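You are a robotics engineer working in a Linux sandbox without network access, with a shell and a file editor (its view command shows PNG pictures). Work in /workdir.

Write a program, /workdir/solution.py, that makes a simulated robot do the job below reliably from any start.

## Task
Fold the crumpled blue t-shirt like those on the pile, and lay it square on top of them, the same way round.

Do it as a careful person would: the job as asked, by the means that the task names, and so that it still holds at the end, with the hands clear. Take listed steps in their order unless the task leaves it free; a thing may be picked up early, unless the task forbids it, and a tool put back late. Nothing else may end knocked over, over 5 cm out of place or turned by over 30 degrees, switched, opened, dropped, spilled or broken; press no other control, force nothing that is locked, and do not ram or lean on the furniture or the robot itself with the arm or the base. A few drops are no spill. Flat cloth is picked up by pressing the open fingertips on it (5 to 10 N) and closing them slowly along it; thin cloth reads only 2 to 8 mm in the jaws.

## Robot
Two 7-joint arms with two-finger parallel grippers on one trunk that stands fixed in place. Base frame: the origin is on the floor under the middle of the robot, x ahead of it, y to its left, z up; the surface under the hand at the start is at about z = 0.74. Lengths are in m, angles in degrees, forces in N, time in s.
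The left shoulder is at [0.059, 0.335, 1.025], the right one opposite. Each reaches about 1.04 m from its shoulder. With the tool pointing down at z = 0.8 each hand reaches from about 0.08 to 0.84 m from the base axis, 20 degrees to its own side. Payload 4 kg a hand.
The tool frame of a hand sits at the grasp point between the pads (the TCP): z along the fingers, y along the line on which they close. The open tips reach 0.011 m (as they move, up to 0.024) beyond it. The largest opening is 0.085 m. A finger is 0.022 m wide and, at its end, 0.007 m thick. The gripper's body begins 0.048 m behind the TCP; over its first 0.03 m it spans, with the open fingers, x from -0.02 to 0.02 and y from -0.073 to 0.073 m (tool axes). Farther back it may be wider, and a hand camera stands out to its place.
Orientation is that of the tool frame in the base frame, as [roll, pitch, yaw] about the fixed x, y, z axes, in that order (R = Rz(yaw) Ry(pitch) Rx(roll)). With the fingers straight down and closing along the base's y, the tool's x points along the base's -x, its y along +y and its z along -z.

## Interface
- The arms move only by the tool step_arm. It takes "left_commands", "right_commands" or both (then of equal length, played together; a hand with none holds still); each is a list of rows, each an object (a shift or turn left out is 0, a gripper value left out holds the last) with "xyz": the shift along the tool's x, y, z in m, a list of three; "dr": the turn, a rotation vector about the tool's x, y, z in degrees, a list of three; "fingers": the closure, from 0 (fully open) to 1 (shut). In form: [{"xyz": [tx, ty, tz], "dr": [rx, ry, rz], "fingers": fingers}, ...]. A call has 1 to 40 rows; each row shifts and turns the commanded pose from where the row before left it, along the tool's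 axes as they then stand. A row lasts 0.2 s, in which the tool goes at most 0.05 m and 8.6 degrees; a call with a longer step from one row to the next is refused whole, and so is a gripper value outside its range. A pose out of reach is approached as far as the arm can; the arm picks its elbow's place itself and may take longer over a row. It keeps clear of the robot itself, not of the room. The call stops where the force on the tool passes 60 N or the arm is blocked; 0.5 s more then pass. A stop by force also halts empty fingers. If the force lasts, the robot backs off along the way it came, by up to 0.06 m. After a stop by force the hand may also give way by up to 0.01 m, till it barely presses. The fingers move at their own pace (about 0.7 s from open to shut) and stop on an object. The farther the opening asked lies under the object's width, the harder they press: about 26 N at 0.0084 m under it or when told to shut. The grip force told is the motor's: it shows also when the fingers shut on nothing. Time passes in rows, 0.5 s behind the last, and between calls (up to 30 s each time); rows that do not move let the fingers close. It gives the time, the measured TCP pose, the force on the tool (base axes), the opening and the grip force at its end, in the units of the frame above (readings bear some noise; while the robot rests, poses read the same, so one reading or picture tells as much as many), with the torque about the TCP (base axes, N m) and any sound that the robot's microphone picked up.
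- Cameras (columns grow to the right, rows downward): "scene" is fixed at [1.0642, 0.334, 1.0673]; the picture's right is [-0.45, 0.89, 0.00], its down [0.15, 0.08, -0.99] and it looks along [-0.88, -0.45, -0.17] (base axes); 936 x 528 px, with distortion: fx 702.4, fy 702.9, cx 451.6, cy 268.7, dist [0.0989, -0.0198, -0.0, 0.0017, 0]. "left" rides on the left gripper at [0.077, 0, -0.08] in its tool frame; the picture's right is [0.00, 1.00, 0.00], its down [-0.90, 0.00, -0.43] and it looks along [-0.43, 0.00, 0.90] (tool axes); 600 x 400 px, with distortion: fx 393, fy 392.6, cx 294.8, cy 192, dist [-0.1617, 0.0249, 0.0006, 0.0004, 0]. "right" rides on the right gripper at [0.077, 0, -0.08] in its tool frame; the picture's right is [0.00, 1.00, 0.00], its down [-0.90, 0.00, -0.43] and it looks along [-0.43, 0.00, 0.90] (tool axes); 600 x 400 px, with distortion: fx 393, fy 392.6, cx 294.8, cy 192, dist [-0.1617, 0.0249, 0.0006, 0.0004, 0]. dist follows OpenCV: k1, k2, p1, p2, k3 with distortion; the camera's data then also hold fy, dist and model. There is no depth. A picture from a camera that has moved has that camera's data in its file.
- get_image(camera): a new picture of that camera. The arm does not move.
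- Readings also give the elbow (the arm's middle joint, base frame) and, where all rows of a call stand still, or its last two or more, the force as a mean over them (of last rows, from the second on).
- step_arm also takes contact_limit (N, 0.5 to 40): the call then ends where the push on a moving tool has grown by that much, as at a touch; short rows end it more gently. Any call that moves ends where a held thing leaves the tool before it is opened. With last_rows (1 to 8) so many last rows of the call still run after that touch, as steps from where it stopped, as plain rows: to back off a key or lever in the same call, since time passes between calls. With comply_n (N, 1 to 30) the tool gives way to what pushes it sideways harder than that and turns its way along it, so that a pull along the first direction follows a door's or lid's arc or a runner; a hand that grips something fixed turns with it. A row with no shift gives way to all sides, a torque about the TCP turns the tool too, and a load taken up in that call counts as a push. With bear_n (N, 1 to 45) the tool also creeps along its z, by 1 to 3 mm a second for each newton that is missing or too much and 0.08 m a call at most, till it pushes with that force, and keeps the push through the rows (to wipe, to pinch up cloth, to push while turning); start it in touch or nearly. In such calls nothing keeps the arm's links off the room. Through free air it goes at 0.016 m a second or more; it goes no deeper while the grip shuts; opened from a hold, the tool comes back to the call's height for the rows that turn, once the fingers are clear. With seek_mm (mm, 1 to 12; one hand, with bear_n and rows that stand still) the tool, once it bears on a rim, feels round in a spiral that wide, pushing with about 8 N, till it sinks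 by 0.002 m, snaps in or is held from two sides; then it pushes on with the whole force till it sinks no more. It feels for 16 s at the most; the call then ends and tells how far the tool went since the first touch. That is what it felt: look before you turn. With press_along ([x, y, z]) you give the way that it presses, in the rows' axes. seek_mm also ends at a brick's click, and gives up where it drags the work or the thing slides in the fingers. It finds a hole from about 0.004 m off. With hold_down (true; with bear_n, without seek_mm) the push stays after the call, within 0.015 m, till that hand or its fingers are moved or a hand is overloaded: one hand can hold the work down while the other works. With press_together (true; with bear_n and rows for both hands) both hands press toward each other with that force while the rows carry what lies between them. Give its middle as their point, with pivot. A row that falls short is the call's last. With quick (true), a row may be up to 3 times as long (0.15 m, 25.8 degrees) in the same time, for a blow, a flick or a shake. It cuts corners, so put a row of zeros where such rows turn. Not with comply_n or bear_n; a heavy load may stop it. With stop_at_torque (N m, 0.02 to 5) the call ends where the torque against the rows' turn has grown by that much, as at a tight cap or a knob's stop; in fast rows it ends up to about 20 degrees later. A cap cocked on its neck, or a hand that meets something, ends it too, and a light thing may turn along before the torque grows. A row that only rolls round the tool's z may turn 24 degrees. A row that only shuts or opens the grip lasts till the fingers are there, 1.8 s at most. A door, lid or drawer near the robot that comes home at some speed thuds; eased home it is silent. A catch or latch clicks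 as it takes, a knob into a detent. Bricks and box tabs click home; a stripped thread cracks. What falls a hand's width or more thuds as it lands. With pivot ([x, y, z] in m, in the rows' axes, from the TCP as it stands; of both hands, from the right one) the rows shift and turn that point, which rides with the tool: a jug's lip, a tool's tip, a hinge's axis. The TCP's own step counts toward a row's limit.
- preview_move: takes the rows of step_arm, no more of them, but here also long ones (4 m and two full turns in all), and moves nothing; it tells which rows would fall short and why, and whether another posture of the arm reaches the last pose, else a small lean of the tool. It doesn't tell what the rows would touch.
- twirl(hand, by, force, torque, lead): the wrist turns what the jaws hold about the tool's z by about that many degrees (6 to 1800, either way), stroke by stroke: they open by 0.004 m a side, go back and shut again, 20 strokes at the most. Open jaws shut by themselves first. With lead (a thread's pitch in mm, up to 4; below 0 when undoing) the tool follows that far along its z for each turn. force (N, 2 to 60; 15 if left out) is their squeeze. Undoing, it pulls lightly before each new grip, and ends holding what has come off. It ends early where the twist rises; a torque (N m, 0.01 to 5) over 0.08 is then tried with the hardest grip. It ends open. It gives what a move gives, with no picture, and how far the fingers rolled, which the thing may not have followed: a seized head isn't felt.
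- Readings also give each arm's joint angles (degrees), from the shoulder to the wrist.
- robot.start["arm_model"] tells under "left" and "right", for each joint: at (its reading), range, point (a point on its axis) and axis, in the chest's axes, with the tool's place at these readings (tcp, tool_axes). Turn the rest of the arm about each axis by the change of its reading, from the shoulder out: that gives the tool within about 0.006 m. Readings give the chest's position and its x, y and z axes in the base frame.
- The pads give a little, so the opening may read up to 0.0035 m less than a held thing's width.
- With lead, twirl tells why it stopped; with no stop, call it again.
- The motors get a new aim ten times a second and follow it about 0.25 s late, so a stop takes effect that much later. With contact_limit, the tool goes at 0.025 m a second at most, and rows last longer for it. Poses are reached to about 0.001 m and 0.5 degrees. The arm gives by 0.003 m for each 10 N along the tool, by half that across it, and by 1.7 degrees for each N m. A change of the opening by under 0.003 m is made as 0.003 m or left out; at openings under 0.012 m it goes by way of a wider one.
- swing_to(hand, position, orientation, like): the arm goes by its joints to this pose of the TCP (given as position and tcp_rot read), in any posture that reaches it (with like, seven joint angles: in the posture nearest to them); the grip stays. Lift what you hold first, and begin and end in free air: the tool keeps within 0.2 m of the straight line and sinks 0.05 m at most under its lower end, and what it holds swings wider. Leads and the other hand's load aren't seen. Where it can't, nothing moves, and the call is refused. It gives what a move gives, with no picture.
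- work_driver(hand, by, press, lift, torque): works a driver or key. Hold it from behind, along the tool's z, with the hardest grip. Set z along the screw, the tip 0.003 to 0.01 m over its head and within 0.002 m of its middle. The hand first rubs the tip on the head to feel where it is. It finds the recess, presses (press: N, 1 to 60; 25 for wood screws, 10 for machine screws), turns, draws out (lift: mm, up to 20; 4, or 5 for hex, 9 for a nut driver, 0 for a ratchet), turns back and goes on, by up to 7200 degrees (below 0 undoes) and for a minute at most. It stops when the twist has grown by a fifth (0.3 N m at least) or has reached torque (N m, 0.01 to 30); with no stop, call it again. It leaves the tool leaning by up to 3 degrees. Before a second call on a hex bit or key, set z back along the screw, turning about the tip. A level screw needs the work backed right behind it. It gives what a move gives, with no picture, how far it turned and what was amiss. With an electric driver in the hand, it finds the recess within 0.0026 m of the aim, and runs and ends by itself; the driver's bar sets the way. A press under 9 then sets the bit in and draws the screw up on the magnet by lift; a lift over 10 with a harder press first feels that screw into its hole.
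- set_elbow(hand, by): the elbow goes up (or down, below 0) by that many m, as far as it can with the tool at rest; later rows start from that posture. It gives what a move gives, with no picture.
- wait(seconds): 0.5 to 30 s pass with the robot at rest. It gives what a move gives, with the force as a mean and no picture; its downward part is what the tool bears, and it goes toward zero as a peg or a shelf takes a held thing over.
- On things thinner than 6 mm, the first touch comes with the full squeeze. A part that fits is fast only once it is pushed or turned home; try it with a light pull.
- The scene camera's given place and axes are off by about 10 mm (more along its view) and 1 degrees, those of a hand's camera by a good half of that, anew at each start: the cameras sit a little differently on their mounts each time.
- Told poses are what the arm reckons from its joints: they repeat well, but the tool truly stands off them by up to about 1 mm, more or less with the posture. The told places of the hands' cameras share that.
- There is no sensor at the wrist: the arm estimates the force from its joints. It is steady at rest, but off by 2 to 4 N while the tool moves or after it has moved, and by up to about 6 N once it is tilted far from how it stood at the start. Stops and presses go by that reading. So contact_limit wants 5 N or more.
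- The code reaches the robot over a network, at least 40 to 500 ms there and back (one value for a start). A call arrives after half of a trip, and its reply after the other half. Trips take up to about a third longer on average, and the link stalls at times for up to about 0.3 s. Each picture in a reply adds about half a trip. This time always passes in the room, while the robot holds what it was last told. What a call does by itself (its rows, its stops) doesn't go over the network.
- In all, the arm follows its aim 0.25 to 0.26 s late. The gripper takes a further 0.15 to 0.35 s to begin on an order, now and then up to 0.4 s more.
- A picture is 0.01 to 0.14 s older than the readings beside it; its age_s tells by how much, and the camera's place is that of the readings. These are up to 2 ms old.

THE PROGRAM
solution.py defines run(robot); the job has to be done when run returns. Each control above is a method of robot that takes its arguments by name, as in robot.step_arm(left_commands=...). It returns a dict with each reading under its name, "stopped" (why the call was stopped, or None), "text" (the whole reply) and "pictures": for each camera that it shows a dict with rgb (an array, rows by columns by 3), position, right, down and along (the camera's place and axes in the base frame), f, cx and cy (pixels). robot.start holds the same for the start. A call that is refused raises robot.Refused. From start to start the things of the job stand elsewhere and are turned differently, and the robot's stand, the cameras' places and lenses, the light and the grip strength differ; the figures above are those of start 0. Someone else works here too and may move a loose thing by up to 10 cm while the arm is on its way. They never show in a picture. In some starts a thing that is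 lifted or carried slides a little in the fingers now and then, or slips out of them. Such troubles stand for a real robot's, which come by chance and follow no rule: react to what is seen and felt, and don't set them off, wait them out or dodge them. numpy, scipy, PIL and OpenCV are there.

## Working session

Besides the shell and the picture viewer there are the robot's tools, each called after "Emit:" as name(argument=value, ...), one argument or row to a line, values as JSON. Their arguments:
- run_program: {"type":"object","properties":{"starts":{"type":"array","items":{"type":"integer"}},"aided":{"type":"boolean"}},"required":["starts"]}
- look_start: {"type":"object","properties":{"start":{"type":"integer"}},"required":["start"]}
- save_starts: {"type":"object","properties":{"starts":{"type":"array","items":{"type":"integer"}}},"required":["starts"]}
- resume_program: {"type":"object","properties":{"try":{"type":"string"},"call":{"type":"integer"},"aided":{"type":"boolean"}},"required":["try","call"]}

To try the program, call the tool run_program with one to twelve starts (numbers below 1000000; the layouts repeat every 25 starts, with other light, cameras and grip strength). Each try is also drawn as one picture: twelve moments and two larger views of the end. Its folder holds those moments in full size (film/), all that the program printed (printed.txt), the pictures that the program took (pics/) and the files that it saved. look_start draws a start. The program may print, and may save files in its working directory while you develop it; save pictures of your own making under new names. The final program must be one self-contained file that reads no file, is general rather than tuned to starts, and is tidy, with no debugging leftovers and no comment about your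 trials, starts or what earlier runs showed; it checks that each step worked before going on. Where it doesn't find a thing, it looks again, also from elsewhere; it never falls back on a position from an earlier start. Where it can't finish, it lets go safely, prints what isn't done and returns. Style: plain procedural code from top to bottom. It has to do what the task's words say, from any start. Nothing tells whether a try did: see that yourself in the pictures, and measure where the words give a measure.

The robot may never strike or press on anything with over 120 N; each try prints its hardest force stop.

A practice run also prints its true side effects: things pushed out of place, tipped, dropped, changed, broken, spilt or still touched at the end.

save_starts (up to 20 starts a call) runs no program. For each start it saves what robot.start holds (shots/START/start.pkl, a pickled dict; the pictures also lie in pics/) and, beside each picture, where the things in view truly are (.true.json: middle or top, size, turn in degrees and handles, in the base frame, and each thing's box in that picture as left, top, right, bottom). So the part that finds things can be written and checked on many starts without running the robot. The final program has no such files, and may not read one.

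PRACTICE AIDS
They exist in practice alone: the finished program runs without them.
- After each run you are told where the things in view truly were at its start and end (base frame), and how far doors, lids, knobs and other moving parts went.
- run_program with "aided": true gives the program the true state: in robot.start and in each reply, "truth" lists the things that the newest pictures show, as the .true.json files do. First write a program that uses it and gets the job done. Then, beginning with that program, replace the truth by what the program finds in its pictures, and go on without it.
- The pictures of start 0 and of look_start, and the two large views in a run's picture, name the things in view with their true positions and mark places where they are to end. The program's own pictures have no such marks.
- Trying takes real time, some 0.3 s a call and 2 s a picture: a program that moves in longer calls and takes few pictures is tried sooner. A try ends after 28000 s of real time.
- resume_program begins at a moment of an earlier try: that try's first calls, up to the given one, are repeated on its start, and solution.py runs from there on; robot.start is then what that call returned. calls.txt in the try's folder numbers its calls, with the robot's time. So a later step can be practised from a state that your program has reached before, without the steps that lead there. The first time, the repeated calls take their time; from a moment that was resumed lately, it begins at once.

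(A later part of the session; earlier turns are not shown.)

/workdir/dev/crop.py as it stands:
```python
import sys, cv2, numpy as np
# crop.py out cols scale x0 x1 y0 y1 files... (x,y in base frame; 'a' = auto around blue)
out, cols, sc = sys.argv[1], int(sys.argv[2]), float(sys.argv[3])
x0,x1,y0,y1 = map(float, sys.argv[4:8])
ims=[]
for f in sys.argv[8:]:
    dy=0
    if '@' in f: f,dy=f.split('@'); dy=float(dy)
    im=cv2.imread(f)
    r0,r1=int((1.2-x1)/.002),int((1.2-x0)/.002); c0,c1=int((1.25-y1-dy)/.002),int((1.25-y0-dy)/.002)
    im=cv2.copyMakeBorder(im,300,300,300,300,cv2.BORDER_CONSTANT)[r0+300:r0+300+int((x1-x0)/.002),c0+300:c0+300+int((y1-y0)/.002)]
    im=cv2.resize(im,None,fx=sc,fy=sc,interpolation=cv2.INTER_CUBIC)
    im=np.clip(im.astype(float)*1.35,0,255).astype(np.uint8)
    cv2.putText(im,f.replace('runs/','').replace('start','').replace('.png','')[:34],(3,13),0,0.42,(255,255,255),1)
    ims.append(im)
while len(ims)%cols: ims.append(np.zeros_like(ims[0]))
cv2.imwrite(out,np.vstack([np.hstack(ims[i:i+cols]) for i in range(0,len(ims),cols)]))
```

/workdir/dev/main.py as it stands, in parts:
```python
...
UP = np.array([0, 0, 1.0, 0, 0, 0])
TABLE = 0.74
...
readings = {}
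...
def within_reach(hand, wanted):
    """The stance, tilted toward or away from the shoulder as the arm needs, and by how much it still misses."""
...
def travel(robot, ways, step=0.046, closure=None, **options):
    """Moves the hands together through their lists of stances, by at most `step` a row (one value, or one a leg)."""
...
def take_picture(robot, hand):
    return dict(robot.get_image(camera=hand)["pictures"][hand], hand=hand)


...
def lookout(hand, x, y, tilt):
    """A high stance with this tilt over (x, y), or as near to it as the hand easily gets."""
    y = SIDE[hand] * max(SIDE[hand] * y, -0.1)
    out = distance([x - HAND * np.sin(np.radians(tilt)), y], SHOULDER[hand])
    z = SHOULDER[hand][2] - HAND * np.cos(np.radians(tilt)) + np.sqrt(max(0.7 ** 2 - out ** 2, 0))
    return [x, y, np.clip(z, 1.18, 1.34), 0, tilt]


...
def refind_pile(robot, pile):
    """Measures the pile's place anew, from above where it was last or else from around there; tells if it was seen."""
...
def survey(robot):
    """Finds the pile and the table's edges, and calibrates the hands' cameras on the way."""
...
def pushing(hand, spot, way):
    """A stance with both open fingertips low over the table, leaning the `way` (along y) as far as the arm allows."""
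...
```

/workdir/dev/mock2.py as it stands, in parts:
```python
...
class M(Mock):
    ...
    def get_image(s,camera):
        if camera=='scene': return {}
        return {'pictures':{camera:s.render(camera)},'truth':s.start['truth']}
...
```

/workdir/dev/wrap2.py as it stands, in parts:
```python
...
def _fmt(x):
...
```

Emit:
run_program(
  starts=[1000,1003,1005,1006,1007,1011,1015,1016,1017,1019,1022,1023],
)

```text
start 1000: the program ran to its end; ended at 419 s after 126 calls; force stops 0; side effects: none; picture: runs/026_start1000/film.png
truly, at the start (base frame, m): works t-shirt middle [0.534, -0.022, 0.771], its own corners (two of the hem, then the upper outer ends) [[0.459, -0.029, 0.742], [0.496, -0.126, 0.741], [0.623, -0.007, 0.741], [0.364, -0.054, 0.741]], the middle of its top edge [0.544, 0.011, 0.742], 16% lying open; folded works t-shirt middle [0.539, -0.44, 0.789], turned -90.0 degrees; folded works t-shirt middle [0.55, -0.432, 0.769], turned -89.0 degrees; folded works t-shirt middle [0.546, -0.442, 0.749], turned -91.0 degrees
truly, at the end (base frame, m): works t-shirt middle [0.519, -0.439, 0.812], its own corners (two of the hem, then the upper outer ends) [[0.616, -0.324, 0.805], [0.598, -0.54, 0.81], [0.621, -0.503, 0.8], [0.627, -0.348, 0.811]], the middle of its top edge [0.708, -0.449, 0.801], 32% lying open

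start 1003: the program ran to its end; ended at 295 s after 90 calls; force stops 0; side effects: none; picture: runs/026_start1003/film.png
truly, at the start (base frame, m): works t-shirt middle [0.512, 0.097, 0.77], its own corners (two of the hem, then the upper outer ends) [[0.437, 0.079, 0.742], [0.489, -0.011, 0.741], [0.597, 0.125, 0.741], [0.348, 0.041, 0.741]], the middle of its top edge [0.515, 0.132, 0.742], 16% lying open; folded works t-shirt middle [0.489, -0.39, 0.789], turned -90.0 degrees; folded works t-shirt middle [0.5, -0.382, 0.769], turned -89.0 degrees
truly, at the end (base frame, m): works t-shirt middle [0.461, -0.392, 0.814], its own corners (two of the hem, then the upper outer ends) [[0.577, -0.332, 0.801], [0.559, -0.484, 0.811], [0.563, -0.46, 0.803], [0.549, -0.321, 0.819]], the middle of its top edge [0.662, -0.394, 0.8], 30% lying open

start 1005: the program ran to its end; ended at 319 s after 106 calls; force stops 0; side effects: none; picture: runs/026_start1005/film.png
truly, at the start (base frame, m): works t-shirt middle [0.607, -0.129, 0.77], its own corners (two of the hem, then the upper outer ends) [[0.539, -0.165, 0.742], [0.61, -0.239, 0.741], [0.683, -0.081, 0.741], [0.461, -0.223, 0.741]], the middle of its top edge [0.603, -0.095, 0.742], 16% lying open; folded works t-shirt middle [0.589, -0.54, 0.789], turned -90.0 degrees; folded works t-shirt middle [0.6, -0.532, 0.769], turned -89.0 degrees; folded works t-shirt middle [0.596, -0.542, 0.749], turned -91.0 degrees
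truly, at the end (base frame, m): works t-shirt middle [0.558, -0.54, 0.814], its own corners (two of the hem, then the upper outer ends) [[0.681, -0.48, 0.802], [0.662, -0.634, 0.808], [0.641, -0.612, 0.82], [0.634, -0.485, 0.827]], the middle of its top edge [0.748, -0.548, 0.8], 29% lying open

start 1006: the program ran to its end; ended at 255 s after 90 calls; force stops 0; side effects: none; picture: runs/026_start1006/film.png
truly, at the start (base frame, m): works t-shirt middle [0.494, 0.071, 0.77], its own corners (two of the hem, then the upper outer ends) [[0.421, 0.049, 0.742], [0.476, -0.038, 0.741], [0.577, 0.104, 0.741], [0.333, 0.006, 0.741]], the middle of its top edge [0.496, 0.106, 0.742], 16% lying open; folded works t-shirt middle [0.439, -0.34, 0.789], turned -90.0 degrees; folded works t-shirt middle [0.45, -0.332, 0.769], turned -89.0 degrees; folded works t-shirt middle [0.446, -0.342, 0.749], turned -91.0 degrees
truly, at the end (base frame, m): works t-shirt middle [0.407, -0.338, 0.813], its own corners (two of the hem, then the upper outer ends) [[0.516, -0.281, 0.805], [0.517, -0.43, 0.803], [0.483, -0.399, 0.813], [0.504, -0.271, 0.817]], the middle of its top edge [0.602, -0.332, 0.8], 30% lying open

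start 1007: the program ran to its end; ended at 314 s after 106 calls; force stops 0; side effects: none; picture: runs/026_start1007/film.png
truly, at the start (base frame, m): works t-shirt middle [0.629, -0.24, 0.77], its own corners (two of the hem, then the upper outer ends) [[0.559, -0.27, 0.742], [0.624, -0.35, 0.741], [0.708, -0.199, 0.741], [0.476, -0.322, 0.741]], the middle of its top edge [0.627, -0.206, 0.742], 16% lying open; folded works t-shirt middle [0.539, -0.64, 0.789], turned -90.0 degrees; folded works t-shirt middle [0.55, -0.632, 0.769], turned -89.0 degrees
truly, at the end (base frame, m): works t-shirt middle [0.511, -0.653, 0.811], its own corners (two of the hem, then the upper outer ends) [[0.638, -0.568, 0.804], [0.619, -0.792, 0.744], [0.578, -0.71, 0.809], [0.605, -0.593, 0.808]], the middle of its top edge [0.708, -0.66, 0.8], 31% lying open

start 1011: the program ran to its end; ended at 705 s after 229 calls; force stops 0; side effects: none; picture: runs/026_start1011/film.png
truly, at the start (base frame, m): works t-shirt middle [0.586, 0.024, 0.77], its own corners (two of the hem, then the upper outer ends) [[0.522, -0.019, 0.742], [0.601, -0.086, 0.741], [0.657, 0.079, 0.741], [0.45, -0.084, 0.741]], the middle of its top edge [0.578, 0.057, 0.742], 16% lying open; folded works t-shirt middle [0.539, -0.44, 0.789], turned -90.0 degrees; folded works t-shirt middle [0.55, -0.432, 0.769], turned -89.0 degrees; folded works t-shirt middle [0.546, -0.442, 0.749], turned -91.0 degrees
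truly, at the end (base frame, m): works t-shirt middle [0.511, -0.437, 0.814], its own corners (two of the hem, then the upper outer ends) [[0.59, -0.344, 0.804], [0.627, -0.53, 0.807], [0.619, -0.514, 0.821], [0.601, -0.406, 0.813]], the middle of its top edge [0.707, -0.426, 0.8], 29% lying open

start 1015: the program ran to its end; ended at 1077 s after 381 calls; force stops 0; side effects: wt pile was pushed out of place; wt pile was pushed out of place; picture: runs/026_start1015/film.png
truly, at the start (base frame, m): works t-shirt middle [0.572, -0.294, 0.77], its own corners (two of the hem, then the upper outer ends) [[0.507, -0.336, 0.742], [0.585, -0.404, 0.741], [0.643, -0.24, 0.741], [0.434, -0.401, 0.741]], the middle of its top edge [0.564, -0.261, 0.742], 16% lying open; folded works t-shirt middle [0.589, -0.69, 0.789], turned -90.0 degrees; folded works t-shirt middle [0.6, -0.682, 0.769], turned -89.0 degrees; folded works t-shirt middle [0.596, -0.692, 0.749], turned -91.0 degrees
truly, at the end (base frame, m): works t-shirt middle [0.626, -0.704, 0.808], its own corners (two of the hem, then the upper outer ends) [[0.638, -0.602, 0.8], [0.749, -0.76, 0.806], [0.771, -0.749, 0.801], [0.683, -0.617, 0.801]], the middle of its top edge [0.813, -0.609, 0.8], 30% lying open; folded works t-shirt middle [0.694, -0.696, 0.789], turned -97.0 degrees

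start 1016: the program ran to its end; ended at 327 s after 120 calls; force stops 0; side effects: none; picture: runs/026_start1016/film.png
truly, at the start (base frame, m): works t-shirt middle [0.59, 0.13, 0.77], its own corners (two of the hem, then the upper outer ends) [[0.54, 0.072, 0.742], [0.633, 0.029, 0.741], [0.643, 0.202, 0.741], [0.488, -0.01, 0.741]], the middle of its top edge [0.573, 0.161, 0.742], 16% lying open; folded works t-shirt middle [0.589, -0.29, 0.789], turned -90.0 degrees; folded works t-shirt middle [0.6, -0.282, 0.769], turned -89.0 degrees; folded works t-shirt middle [0.596, -0.292, 0.749], turned -91.0 degrees
truly, at the end (base frame, m): works t-shirt middle [0.563, -0.306, 0.813], its own corners (two of the hem, then the upper outer ends) [[0.696, -0.238, 0.809], [0.679, -0.434, 0.801], [0.649, -0.408, 0.825], [0.653, -0.236, 0.819]], the middle of its top edge [0.746, -0.306, 0.8], 30% lying open

start 1017: the program ran to its end; ended at 262 s after 90 calls; force stops 0; side effects: none; picture: runs/026_start1017/film.png
truly, at the start (base frame, m): works t-shirt middle [0.52, 0.131, 0.77], its own corners (two of the hem, then the upper outer ends) [[0.443, 0.124, 0.742], [0.48, 0.027, 0.741], [0.608, 0.145, 0.741], [0.349, 0.1, 0.741]], the middle of its top edge [0.529, 0.164, 0.742], 16% lying open; folded works t-shirt middle [0.489, -0.29, 0.789], turned -90.0 degrees; folded works t-shirt middle [0.5, -0.282, 0.769], turned -89.0 degrees; folded works t-shirt middle [0.496, -0.292, 0.749], turned -91.0 degrees
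truly, at the end (base frame, m): works t-shirt middle [0.452, -0.294, 0.814], its own corners (two of the hem, then the upper outer ends) [[0.572, -0.184, 0.805], [0.544, -0.37, 0.816], [0.514, -0.358, 0.813], [0.544, -0.21, 0.813]], the middle of its top edge [0.65, -0.309, 0.8], 30% lying open

start 1019: the program ran to its end; ended at 303 s after 106 calls; force stops 0; side effects: none; picture: runs/026_start1019/film.png
truly, at the start (base frame, m): works t-shirt middle [0.612, -0.14, 0.77], its own corners (two of the hem, then the upper outer ends) [[0.548, -0.182, 0.742], [0.625, -0.25, 0.741], [0.683, -0.086, 0.741], [0.475, -0.247, 0.741]], the middle of its top edge [0.604, -0.107, 0.742], 16% lying open; folded works t-shirt middle [0.589, -0.64, 0.789], turned -90.0 degrees; folded works t-shirt middle [0.6, -0.632, 0.769], turned -89.0 degrees; folded works t-shirt middle [0.596, -0.642, 0.749], turned -91.0 degrees
truly, at the end (base frame, m): works t-shirt middle [0.56, -0.635, 0.813], its own corners (two of the hem, then the upper outer ends) [[0.684, -0.562, 0.806], [0.675, -0.763, 0.804], [0.639, -0.704, 0.811], [0.66, -0.579, 0.821]], the middle of its top edge [0.747, -0.652, 0.8], 29% lying open

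start 1022: the program ran to its end; ended at 270 s after 90 calls; force stops 0; side effects: none; picture: runs/026_start1022/film.png
truly, at the start (base frame, m): works t-shirt middle [0.449, 0.053, 0.77], its own corners (two of the hem, then the upper outer ends) [[0.378, 0.023, 0.742], [0.443, -0.058, 0.741], [0.529, 0.093, 0.741], [0.295, -0.028, 0.741]], the middle of its top edge [0.448, 0.087, 0.742], 16% lying open; folded works t-shirt middle [0.439, -0.44, 0.789], turned -90.0 degrees; folded works t-shirt middle [0.45, -0.432, 0.769], turned -89.0 degrees; folded works t-shirt middle [0.446, -0.442, 0.749], turned -91.0 degrees
truly, at the end (base frame, m): works t-shirt middle [0.416, -0.444, 0.812], its own corners (two of the hem, then the upper outer ends) [[0.515, -0.37, 0.818], [0.515, -0.538, 0.803], [0.523, -0.526, 0.801], [0.513, -0.385, 0.815]], the middle of its top edge [0.615, -0.443, 0.801], 31% lying open

start 1023: the program ran to its end; ended at 265 s after 90 calls; force stops 0; side effects: none; picture: runs/026_start1023/film.png
truly, at the start (base frame, m): works t-shirt middle [0.481, 0.138, 0.77], its own corners (two of the hem, then the upper outer ends) [[0.407, 0.12, 0.742], [0.456, 0.03, 0.741], [0.567, 0.164, 0.741], [0.316, 0.085, 0.741]], the middle of its top edge [0.486, 0.172, 0.742], 16% lying open; folded works t-shirt middle [0.439, -0.34, 0.789], turned -90.0 degrees; folded works t-shirt middle [0.45, -0.332, 0.769], turned -89.0 degrees
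truly, at the end (base frame, m): works t-shirt middle [0.406, -0.347, 0.815], its own corners (two of the hem, then the upper outer ends) [[0.531, -0.285, 0.801], [0.476, -0.41, 0.806], [0.478, -0.435, 0.811], [0.498, -0.282, 0.821]], the middle of its top edge [0.608, -0.352, 0.8], 29% lying open
```

```bash
cd /workdir; cat dev/story.py; python3 dev/story.py 026 2>&1 | cut -c1-260; python3 dev/final.py 026
```

```text
import sys,re,glob
for d in sorted(glob.glob('runs/%s_*'%sys.argv[1])):
    if len(sys.argv)>2 and d.split('start')[1] not in sys.argv[2:]: continue
    out=[]
    for l in open(d+'/log.txt'):
        if l.startswith('> take_two_tips'): out.append('T')
        elif l.startswith('> lay_out'): out.append('hem' if ' 0.640 ' in l else 'lay')
        elif l.startswith('  view') and 'spread_shirt' in l: out.append('[%s:%s]'%(l.split()[1],l.split()[-2][1:]))
        elif l.startswith('< unflatness'): out.append('u'+l.split()[-1][2:])
        elif l.startswith('< find_collar ['): out.append('C')
        elif l.startswith('> fold_in_half'): out.append('HALF')
        elif l.startswith('> fold_sleeve') and 'left' in l: out.append('SIDES')
        elif l.startswith('> lay_on_pile'): out.append('PILE('+l.split()[2]+')')
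        elif l.startswith('> take_off'): out.append('OFF')
        elif l.startswith('< refind_pile False'): out.append('nopile')
        elif l.startswith(('Setback','The ','Traceback')): out.append('\n    !'+l.strip()[:110]+'\n   ')
        elif l.startswith('  verdict'): out.append('\n    '+l.strip())
    print(d.split('start')[1],' '.join(out))
1000 [14:one] T lay [29:one] hem 
    !Setback: the cloth slipped out of the fingers.
    [41:one] T lay [56:one] C lay [65:one] hem [74:one] u014 SIDES HALF PILE(t=384) 
    verdict logo [0.039, -0.015] turn -4.8 beyond 0.020 [0.147, 0.144, 0.147, 0.147, 0.146, 0.147, 0.145, 0.14] [0.135, 0.14, 0.149, 0.152, 0.152, 0.149, 0.15, 0.146] 
    !The shirt lies folded on the pile.
   
1003 [17:one] T lay [32:one] hem [41:one] u015 SIDES HALF PILE(t=260) 
    verdict logo [0.017, -0.005] turn -0.9 beyond 0.015 [0.142, 0.14, 0.139, 0.14, 0.139, 0.141, 0.138, 0.139] [0.134, 0.135, 0.135, 0.138, 0.143, 0.148, 0.146, 0.147] 
    !The shirt lies folded on the pile.
   
1005 [14:one] T lay [29:one] hem [38:one] u014 SIDES HALF PILE(t=269) 
    verdict logo [0.019, -0.001] turn -1.6 beyond 0.016 [0.146, 0.147, 0.142, 0.137, 0.137, 0.136, 0.135, 0.136] [0.138, 0.129, 0.134, 0.141, 0.145, 0.146, 0.147, 0.144] 
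    !The shirt lies folded on the pile.
   
1006 [17:one] T lay [32:one] hem [41:one] u009 SIDES HALF PILE(t=224) 
    verdict logo [0.011, 0.001] turn 2.7 beyond 0.014 [0.138, 0.138, 0.143, 0.145, 0.148, 0.152, 0.149, 0.149] [0.134, 0.134, 0.139, 0.143, 0.146, 0.146, 0.135, 0.135] 
    !The shirt lies folded on the pile.
   
1007 [14:one] T lay [29:one] hem [38:one] u010 SIDES HALF PILE(t=266) 
    verdict logo [0.019, -0.01] turn -2.4 beyond 0.023 [0.136, 0.133, 0.135, 0.138, 0.142, 0.139, 0.135, 0.136] [0.137, 0.148, 0.154, 0.155, 0.156, 0.16, 0.149, 0.147] 
    !The shirt lies folded on the pile.
   
1011 [14:one] T lay [29:one] hem [38:one] u016 SIDES HALF PILE(t=228) 
    verdict logo [0.01, 0.002] turn 1.5 beyond 0.015 [0.143, 0.137, 0.138, 0.137, 0.135, 0.134, 0.135, 0.137] [0.133, 0.132, 0.134, 0.143, 0.15, 0.15, 0.135, 0.135] 
    !Setback: a flap sticks out of the folded shirt.
    OFF [102:one] C lay [111:one] C T lay [126:one] T lay [144:one] C T lay [159:one] C lay [168:one] hem [177:one] u011 SIDES HALF PILE(t=674) 
    verdict logo [0.021, 0.012] turn 2.4 beyond 0.013 [0.145, 0.138, 0.14, 0.141, 0.145, 0.146, 0.145, 0.139] [0.129, 0.13, 0.131, 0.133, 0.136, 0.14, 0.141, 0.137] 
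    !The shirt lies folded on the pile.
   
1015 [14:one] T lay [29:one] C lay [38:one] hem [47:one] u010 SIDES HALF PILE(t=317) 
    verdict logo [0.024, -0.005] turn -2.7 beyond 0.034 [0.164, 0.164, 0.163, 0.165, 0.168, 0.169, 0.171, 0.171] [0.163, 0.166, 0.165, 0.166, 0.169, 0.171, 0.17, 0.172] 
    !Setback: the shirt does not lie square on the pile.
    OFF [156:one] C T lay [171:one] T lay [189:one] T lay [204:one] C T lay [219:one] hem [228:one] T lay [246:one] C lay [255:one] u256 hem [264:one] u016 SIDES HALF nopile nopile PILE(t=985) 
    verdict logo [0.029, 0.011] turn 0.5 beyond 0.192 [0.123, 0.126, 0.13, 0.156, 0.138, 0.123, 0.118, 0.11] [0.291, 0.299, 0.306, 0.316, 0.322, 0.33, 0.31, 0.197] 
    !Setback: the shirt does not lie square on the pile.
    nopile nopile 
    !The job is not done: the shirt does not lie square on the pile.
   
1016 [22:one] T lay [37:one] C lay [46:one] hem [55:one] u010 SIDES HALF PILE(t=283) 
    verdict logo [0.013, 0.001] turn -5.2 beyond 0.018 [0.149, 0.143, 0.143, 0.142, 0.142, 0.144, 0.139, 0.137] [0.145, 0.139, 0.142, 0.148, 0.152, 0.157, 0.157, 0.155] 
    !The shirt lies folded on the pile.
   
1017 [17:one] T lay [32:one] hem [41:one] u011 SIDES HALF PILE(t=231) 
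    verdict logo [0.015, -0.02] turn -4.6 beyond 0.018 [0.143, 0.141, 0.14, 0.145, 0.147, 0.142, 0.134, 0.135] [0.141, 0.142, 0.144, 0.145, 0.149, 0.15, 0.152, 0.151] 
    !The shirt lies folded on the pile.
   
1019 [14:one] T lay [29:one] hem [38:one] u008 SIDES HALF PILE(t=258) 
    verdict logo [0.011, -0.008] turn -2.1 beyond 0.019 [0.143, 0.144, 0.145, 0.143, 0.144, 0.146, 0.144, 0.137] [0.136, 0.133, 0.138, 0.145, 0.152, 0.157, 0.152, 0.151] 
    !The shirt lies folded on the pile.
   
1022 [17:one] T lay [32:one] hem [41:one] u007 SIDES HALF PILE(t=239) 
    verdict logo [0.027, -0.003] turn 0.7 beyond 0.014 [0.14, 0.141, 0.145, 0.15, 0.15, 0.147, 0.139, 0.136] [0.134, 0.137, 0.139, 0.142, 0.146, 0.149, 0.151, 0.15] 
    !The shirt lies folded on the pile.
   
1023 [17:one] T lay [32:one] hem [41:one] u011 SIDES HALF PILE(t=235) 
    verdict logo [0.017, -0.013] turn -3.2 beyond 0.022 [0.128, 0.13, 0.131, 0.132, 0.134, 0.133, 0.134, 0.136] [0.134, 0.134, 0.135, 0.138, 0.141, 0.143, 0.144, 0.149] 
    !The shirt lies folded on the pile.
   
```

View /workdir/dev/m.png

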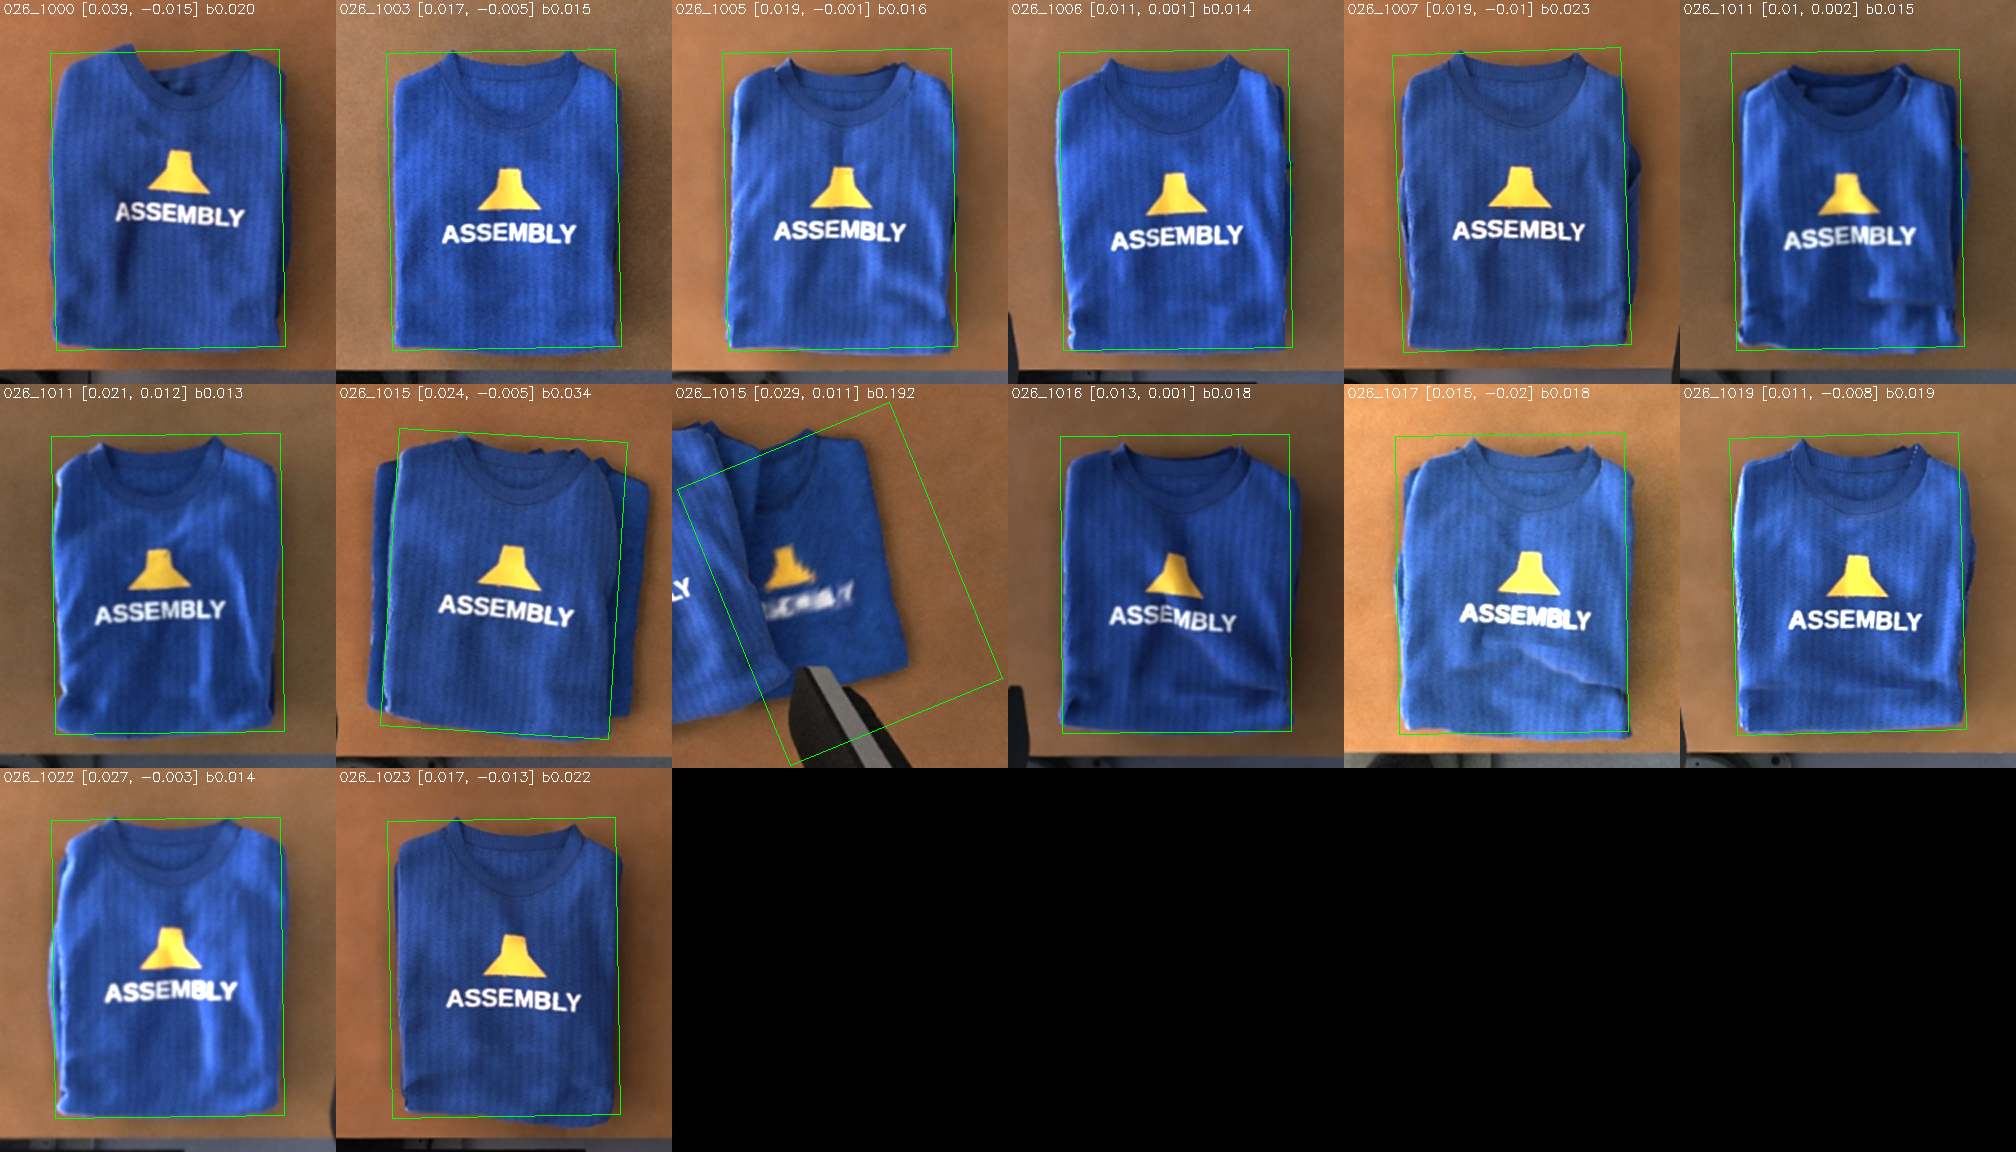

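```bash
cd /workdir && sed -n '/^> fold_in_half/,/^> take_off/p' runs/026_start1015/log.txt | sed -n '6,48p' | cut -c1-250; ls runs/026_start1015/o_*pile_outline* | tr '\n' ' '; python3 dev/crop.py dev/m.png 6 0.8 0.3 0.9 -0.95 -0.15 $(ls runs/026_start1015/o_*pile_outline* | head -12)
```

```text
   #81 step_ t=257.5 dt=2.1 real=20 l p[0.456, 0.045, 0.832][-17, 23, 2] F[1, 0, -2] w0.0340 q[52, 30, 6, 113, 36, 27, -61] r p[0.457, -0.142, 0.834][12, 17, -3] F[0, 0, 0] w0.0344 q[40, 25, 7, 119, 22, 24, -41] 
< shift_for_reach 0.302
> slide_pile t=258 call 81 0.302
   #82 step_ t=261.7 dt=4.2 real=5 l p[0.555, -0.101, 1.179][0, 28, 0] F[2, 1, -1] w0.0848 q[52, 36, 1, 33, 20, 91, -46] r p[0.554, -0.692, 1.216][0, 26, 0] F[0, 0, 0] w0.0852 q[-35, 31, 28, 36, -36, 98, 47] 
  truth []
< pile_outline {frame: [0.586, -0.692, 0.887], length: 0.354, width: 0.276, top: 0.793, logo: (-0.006, 0.000)}
< refind_pile True
   #85 step_ t=266.6 dt=4.9 real=3 l p[0.499, 0.3, 1.339][0, 30, 0] F[1, 0, 0] w0.0848 q[17, 1, 12, 53, 1, 94, -4] r p[0.586, -0.875, 0.888][-90, 12, -6] F[1, 0, -1] w0.0852 q[-38, 64, 42, 31, -44, 80, -30] 
   #86 step_ t=275.1 dt=8.5 real=12 r p[0.587, -0.567, 0.885][-90, 0, 20] F[0, -1, 1] w0.0852 q[-19, 55, 37, 54, -43, 94, -39] 
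   #87 step_ t=279.4 dt=4.3 real=3 l p[0.557, -0.089, 1.18][0, 28, 0] F[1, -1, 0] w0.0848 q[50, 35, 0, 35, 21, 91, -47] r p[0.556, -0.389, 1.329][0, 26, 0] F[1, 0, 0] w0.0852 q[5, 15, 28, 36, -16, 104, 13] 
  truth []
< pile_outline {frame: [0.588, -0.436, -2.802], length: 0.356, width: 0.344, top: 0.793, logo: (-0.007, 0.035)}
< refind_pile True
   #90 step_ t=282.3 dt=2.9 real=1 l p[0.558, -0.1, 1.18][0, 28, 0] F[1, 0, 0] w0.0848 q[51, 37, 0, 31, 21, 92, -47] r p[0.558, -0.435, 1.324][0, 26, 0] F[2, 0, 0] w0.0852 q[-2, 16, 28, 36, -20, 103, 19] 
  truth []
< pile_outline {frame: [0.588, -0.437, -2.808], length: 0.356, width: 0.347, top: 0.793, logo: (-0.007, 0.037)}
< refind_pile True
   #93 step_ t=286.7 dt=4.4 real=2 l p[0.499, 0.299, 1.341][0, 30, 0] F[2, 0, -1] w0.0848 q[15, 2, 10, 52, 2, 95, -4] r p[0.587, -0.621, 0.886][-90, 0, 20] F[0, -1, 0] w0.0848 q[-25, 59, 37, 43, -44, 99, -39] 
   #94 step_ t=291.8 dt=5.1 real=5 r p[0.588, -0.57, 0.885][-90, 0, 20] F[0, -1, 1] w0.0852 q[-19, 55, 38, 54, -44, 94, -38] 
   #95 step_ t=296.2 dt=4.4 real=2 l p[0.559, -0.09, 1.18][0, 28, 0] F[2, 0, -1] w0.0848 q[50, 36, -2, 32, 22, 92, -46] r p[0.556, -0.391, 1.329][0, 26, 0] F[1, 0, 0] w0.0852 q[4, 15, 28, 37, -17, 103, 13] 
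  truth []
< pile_outline {frame: [0.589, -0.414, -3.024], length: 0.358, width: 0.349, top: 0.793, logo: (-0.007, 0.037)}
< refind_pile True
   #98 step_ t=298.8 dt=2.6 real=1 l p[0.56, -0.101, 1.179][0, 29, -1] F[1, 1, 0] w0.0848 q[50, 36, -2, 34, 23, 89, -48] r p[0.559, -0.414, 1.327][0, 26, 0] F[2, 0, 0] w0.0852 q[0, 16, 28, 36, -19, 104, 16] 
  truth []
< pile_outline {frame: [0.589, -0.415, -2.939], length: 0.357, width: 0.349, top: 0.793, logo: (-0.007, 0.038)}
< refind_pile True
   #101 step_ t=303.2 dt=4.4 real=3 l p[0.5, 0.3, 1.341][0, 30, 0] F[2, 0, 0] w0.0848 q[13, 2, 8, 51, 2, 96, -4] r p[0.59, -0.599, 0.885][-90, 0, 20] F[0, 0, 0] w0.0848 q[-23, 58, 37, 47, -44, 97, -39] 
   #102 step_ t=307.3 dt=4.1 real=4 r p[0.59, -0.571, 0.887][-90, 0, 20] F[0, -1, 0] w0.0852 q[-19, 55, 38, 54, -44, 94, -39] 
   #103 step_ t=311.6 dt=4.3 real=2 l p[0.561, -0.091, 1.181][0, 28, 0] F[1, 0, -1] w0.0848 q[50, 36, 0, 33, 22, 91, -46] r p[0.561, -0.392, 1.326][0, 26, 0] F[1, -1, 0] w0.0852 q[4, 16, 28, 36, -17, 103, 13] 
  truth []
< pile_outline {frame: [0.59, -0.393, -3.594], length: 0.357, width: 0.351, top: 0.793, logo: (-0.007, 0.038)}
< refind_pile True
   #106 step_ t=314.2 dt=2.6 real=1 l p[0.559, -0.094, 1.179][0, 28, 0] F[1, 0, 0] w0.0848 q[50, 36, 0, 33, 21, 91, -46] r p[0.56, -0.394, 1.327][0, 26, 0] F[1, 0, 0] w0.0852 q[4, 15, 28, 37, -17, 103, 13] 
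  truth []
< pile_outline {frame: [0.59, -0.393, -3.633], length: 0.357, width: 0.351, top: 0.793, logo: (-0.007, 0.038)}
< refind_pile True
   #109 step_ t=317.3 dt=3.1 real=1 l p[0.542, 0.119, 1.34][0, 34, 0] F[1, -1, -1] w0.0848 q[35, 15, 0, 38, 18, 96, -28] r p[0.541, -0.181, 1.34][0, 34, 0] F[1, -1, 0] w0.0852 q[42, 9, 22, 47, 8, 92, -18] 
  view 111 fold_and_stack None None None None
  edges [[0.132, 0.135, 0.139, 0.144, 0.146], [0.132, 0.135, 0.137, 0.141, 0.146]] len [0.361, 0.358, 0.352]
< find_fold ([0.674, -0.046, -0.396], 0.292)
> lay_on_pile t=317 call 111 0.292
> pinch t=317 call 111 {left: ([0.655, 0.065], 89.604), right: ([0.653, -0.157], -90.396)} [0.474, -0.045] 0.200 12
runs/026_start1015/o_011_pile_outline.png runs/026_start1015/o_084_pile_outline.png runs/026_start1015/o_089_pile_outline.png runs/026_start1015/o_092_pile_outline.png runs/026_start1015/o_097_pile_outline.png runs/026_start1015/o_100_pile_outline.png runs/026_start1015/o_105_pile_outline.png runs/026_start1015/o_108_pile_outline.png runs/026_start1015/o_132_pile_outline.png runs/026_start1015/o_137_pile_outline.png runs/026_start1015/o_140_pile_outline.png runs/026_start1015/o_145_pile_outline.png runs/026_start1015/o_148_pile_outline.png runs/026_start1015/o_153_pile_outline.png runs/026_start1015/o_301_pile_outline.png runs/026_start1015/o_306_pile_outline.png runs/026_start1015/o_309_pile_outline.png runs/026_start1015/o_312_pile_outline.png runs/026_start1015/o_315_pile_outline.png runs/026_start1015/o_318_pile_outline.png runs/026_start1015/o_321_pile_outline.png runs/026_start1015/o_324_pile_outline.png runs/026_start1015/o_327_pile_outline.png runs/026_start1015/o_330_pile_outline.png runs/026_start1015/o_333_pile_outline.png runs/026_start1015/o_352_pile_outline.png runs/026_start1015/o_355_pile_outline.png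 runs/026_start1015/o_358_pile_outline.png runs/026_start1015/o_361_pile_outline.png runs/026_start1015/o_364_pile_outline.png runs/026_start1015/o_369_pile_outline.png runs/026_start1015/o_372_pile_outline.png runs/026_start1015/o_375_pile_outline.png runs/026_start1015/o_378_pile_outline.png runs/026_start1015/o_381_pile_outline.png 
```

View /workdir/dev/m.png

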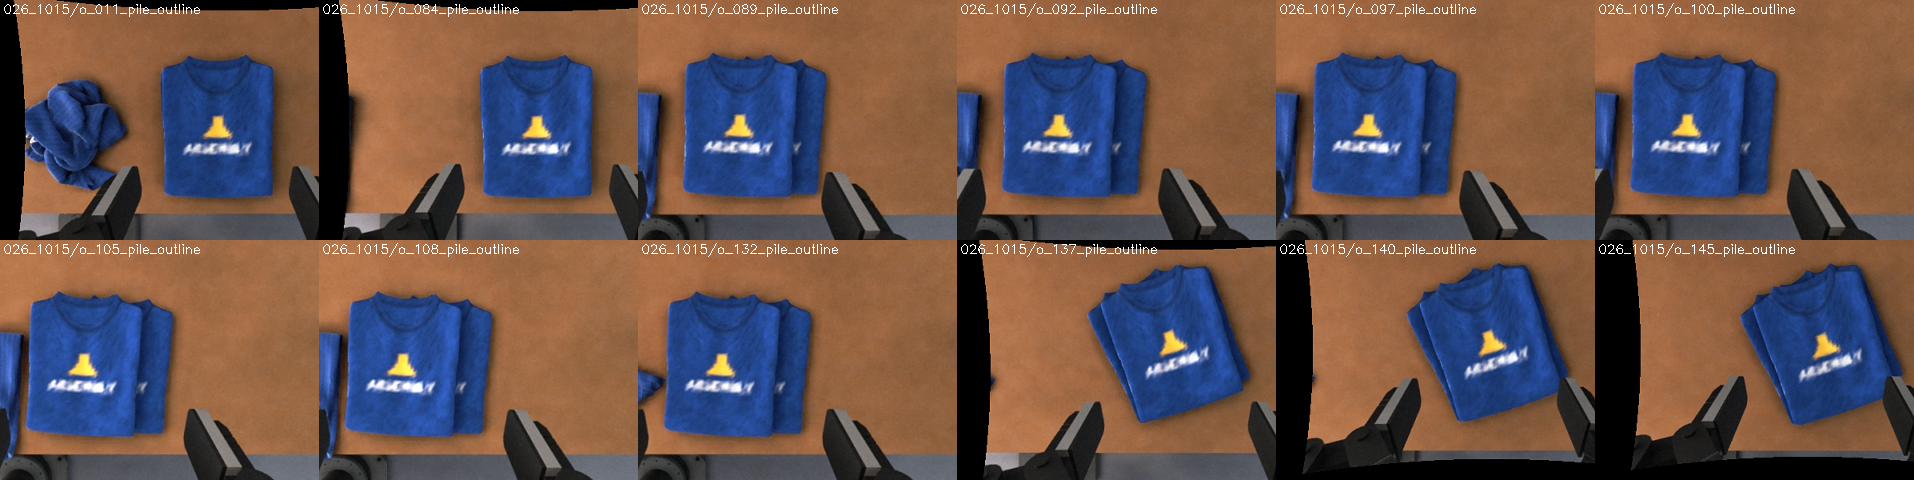

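```bash
cd /workdir && cat > dev/var_push.py <<'E'
def _variant(n):
    global _run
    kind = n // 25 % 6
    def _run(robot):
        global within_reach
        readings.update(robot.start)
        table, pile = survey(robot)
        pile.update(shift=0.0, covered=False)
        x, y = pile["frame"][:2]
        edge = y - pile["width"] / 2
        closure = 0.0
        alongs = [-0.045, 0, 0.1, 0.06]
        if kind in (0, 1):
            stops = [pushing("right", [x, edge + a], 1) for a in alongs]
            if kind == 1: stops = [s - 0.003 * UP for s in stops]
        if kind == 2:
            stops = [pushing("right", [x - 0.03, edge + a], 1) for a in alongs]
        if kind == 3:
            closure = 0.6
            stops = [np.r_[x, edge + a, TABLE + 0.003 + 0.002 + 0.021 * np.sin(np.radians(17)), -90, 17, 8] for a in alongs]
        if kind == 4:
            closure = 1.0
            stops = [np.r_[x, edge + a, TABLE + 0.008, -90, 30, 12] for a in alongs]
        if kind == 5:
            stops = [pushing("right", [x, edge + a], 1) + 0.003 * UP for a in alongs]
        print("kind", kind, [_fmt(within_reach("right", s)) for s in stops])
        travel(robot, {"right": [stops[0] + 0.15 * UP], "left": [lookout("left", 0.5, 0.3, 30)]}, closure=closure)
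        travel(robot, {"right": [stops[0]]}, 0.03)
        travel(robot, {"right": [stops[1]]}, 0.015)
        take_picture(robot, "right"); robot.get_image(camera="scene")
        travel(robot, {"right": stops[2:] + [stops[-1] + 0.15 * UP]}, [0.015, 0.015, 0.04])
        pile["frame"] += [0, 0.1, 0]
        refind_pile(robot, pile)
E
cat dev/main.py dev/wrap2.py dev/var_push.py > solution.py; python3 dev/mock2.py 15 40 65 90 115 140 2>&1 | grep -E 'kind|Error|Trace' | cut -c1-330
```

```text
(no output)
```

```bash
cd /workdir && cat dev/mock2.py | head -60; python3 dev/mock2.py 15 2>&1 | tail -5 | cut -c1-300
```

```text
"""Kinematic stand-in with a crude renderer; the shirt's shape follows the program's stage."""
import sys, os, json, runpy, numpy as np, cv2
sys.path.insert(0,'/workdir/dev')
from mock import Mock
from scipy.spatial.transform import Rotation as Rot
HALF=np.array([(0,0.022),(0.075,0),(0.095,0.018),(0.198,0.063),(0.28,0.11),(0.29,0.16),(0.237,0.273),(0.236,0.685)])
FLAT=np.vstack([HALF,HALF[::-1]*[-1,1]])[:,::-1]
def sym(h): h=np.array(h); return np.vstack([h,h[::-1]*[1,-1]])
def put(fr,p):
    c,s=np.cos(np.radians(fr[2])),np.sin(np.radians(fr[2])); p=np.array(p,float)
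    return np.column_stack([fr[0]+c*p[:,0]-s*p[:,1],fr[1]+s*p[:,0]+c*p[:,1]])
class M(Mock):
    def __init__(s,i):
        super().__init__(i)
        T=s.start['truth']; s.pile=np.array(max((t for t in T if t['name'].startswith('folded')),key=lambda t:t['centre'][2])['centre'][:2]); s.p0=s.pile.copy()
        s.xf=s.pile[0]-0.239; sh=[t for t in T if t['name']=='works t-shirt'][0]; c=np.array(sh['centre'][:2]); tip=np.array(sh['own_corners'][3][:2])
        a=np.arctan2(*(tip-c)[::-1]); s.shirt=np.array([tip]+[c+0.13*np.array([np.cos(a+k),np.sin(a+k)]) for k in np.linspace(0.3,6,12)])
        s.noise=cv2.GaussianBlur(np.random.RandomState(0).randn(900,1600).astype('f'),(0,0),2.5)*0.15
        for h in('left','right'): s.start['pictures'][h]=s.render(h)
    def render(s,h):
        pic=dict(s.start['pictures'][h]); p,R,_,_=s.arm[h].fk(s.q[h])
        pic['position']=p+R@[0.077,0,-0.08]; pic['right']=R@[0,1,0]; pic['down']=R@[-0.9028,0,-0.43]; pic['along']=R@[-0.43,0,0.9028]
        uv=np.dstack(np.meshgrid(np.arange(600.),np.arange(400.))).reshape(-1,1,2)
        n=cv2.undistortPoints(uv,np.array([[pic['f'],0,pic['cx']],[0,pic['fy'],pic['cy']],[0,0,1]]),np.array(pic['dist'])).reshape(400,600,2)
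        ray=n[...,:1]*pic['right']+n[...,1:]*pic['down']+pic['along']
        def hit(z): return pic['position'][:2]+ray[...,:2]*((z-pic['position'][2])/np.minimum(ray[...,2:],-1e-3))
        def cell(q): return ((q+[0.2,1.5])/0.002)
        tex=np.zeros((900,1600,3),'f')+(80,80,90)
        a,b=cell(np.array([s.xf,s.p0[1]-0.41])).astype(int),cell(np.array([s.xf+0.765,s.p0[1]+1.29])).astype(int)
        tex[a[0]:b[0],a[1]:b[1]]=(150,100,65); tex*=1+s.noise[...,None]
        a=cell(np.array([s.xf+0.42,s.p0[1]+0.99])).astype(int); tex[a[0]:b[0],a[1]:b[1]]=130
        if s.shirt is not None: cv2.fillPoly(tex,[cell(s.shirt)[:,::-1].round().astype(np.int32)],(35,65,140))
        q=cell(hit(0.742)).astype('f'); im=cv2.remap(tex,q[...,1],q[...,0],cv2.INTER_LINEAR)
        for z in(0.745,0.76,0.78,0.799):
            d=hit(z)-s.pile; im[(abs(d[...,0])<0.177)&(abs(d[...,1])<0.138)]=(35,65,140)
        im[(abs(d[...,0]+0.009)<0.025)&(abs(d[...,1])<0.025)]=(230,200,70)
        im[(abs(d[...,0]+0.065)<0.008)&(abs(d[...,1])<0.08)]=(220,220,230)
        pic['rgb']=np.clip(im,0,255).astype(np.uint8); return pic
    def get_image(s,camera):
        if camera=='scene': return {}
        return {'pictures':{camera:s.render(camera)},'truth':s.start['truth']}
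    def step_arm(s,**kw):
        r=super().step_arm(**kw)
        f=sys._getframe(1); st={}
        while f: st.setdefault(f.f_code.co_name,f.f_locals); f=f.f_back
        if 'slide_pile' in st:
            L=st['slide_pile']
            if 'stops' in L and 'refind_pile' not in st: s.pile=np.array([s.pile[0],L['y']+L['push']])
        elif 'lay_by_tips' in st and 'lay_out' in st: s.shirt=put([s.xf,st['lay_out']['frame'][1],0],sym([(0.05,0.37),(0.13,0.3),(0.13,0.24),(0.545,0.236)]))
        elif 'lay_out' in st: s.shirt=put(st['lay_out']['frame'],FLAT)
        elif 'take_two_tips' in st and 'carry' in st: L=st['take_two_tips']; s.shirt=put([L['x'],L['y'],0],[(0,-0.15),(0.1,0),(0.1,0.2),(-0.1,0.2),(-0.08,0)])
        elif 'fold_sleeve' in st: s.shirt=put(st['fold_sleeve']['frame'],sym([(0.02,0),(0,0.075),(0.04,0.15),(0.4,0.143),(0.64,0.235),(0.685,0.13)]))
        elif 'fold_hem_corner' in st: s.shirt=put(st['fold_hem_corner']['frame'],sym([(0.02,0),(0,0.075),(0.04,0.148),(0.685,0.122)]))
        elif 'fold_in_half' in st: s.shirt=put(st['fold_in_half']['frame'],sym([(0.02,0),(0,0.075),(0.04,0.148),(0.365,0.137)]))
        elif 'lay_on_pile' in st: s.shirt=None
        elif 'take_off' in st or 'let_go' in st:
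            c=(st.get('take_off') or st.get('let_go'))['lane'][:2]+[0.25,0]
            if 'take_off' in st or s.shirt is None: s.shirt=np.array([c+0.16*np.array([np.cos(k),1.2*np.sin(k)]) for k in np.linspace(0,6,12)])
        return r
if __name__=='__main__':
15 t=29 xf 0.35 [ 0.589 -0.69 ]
```

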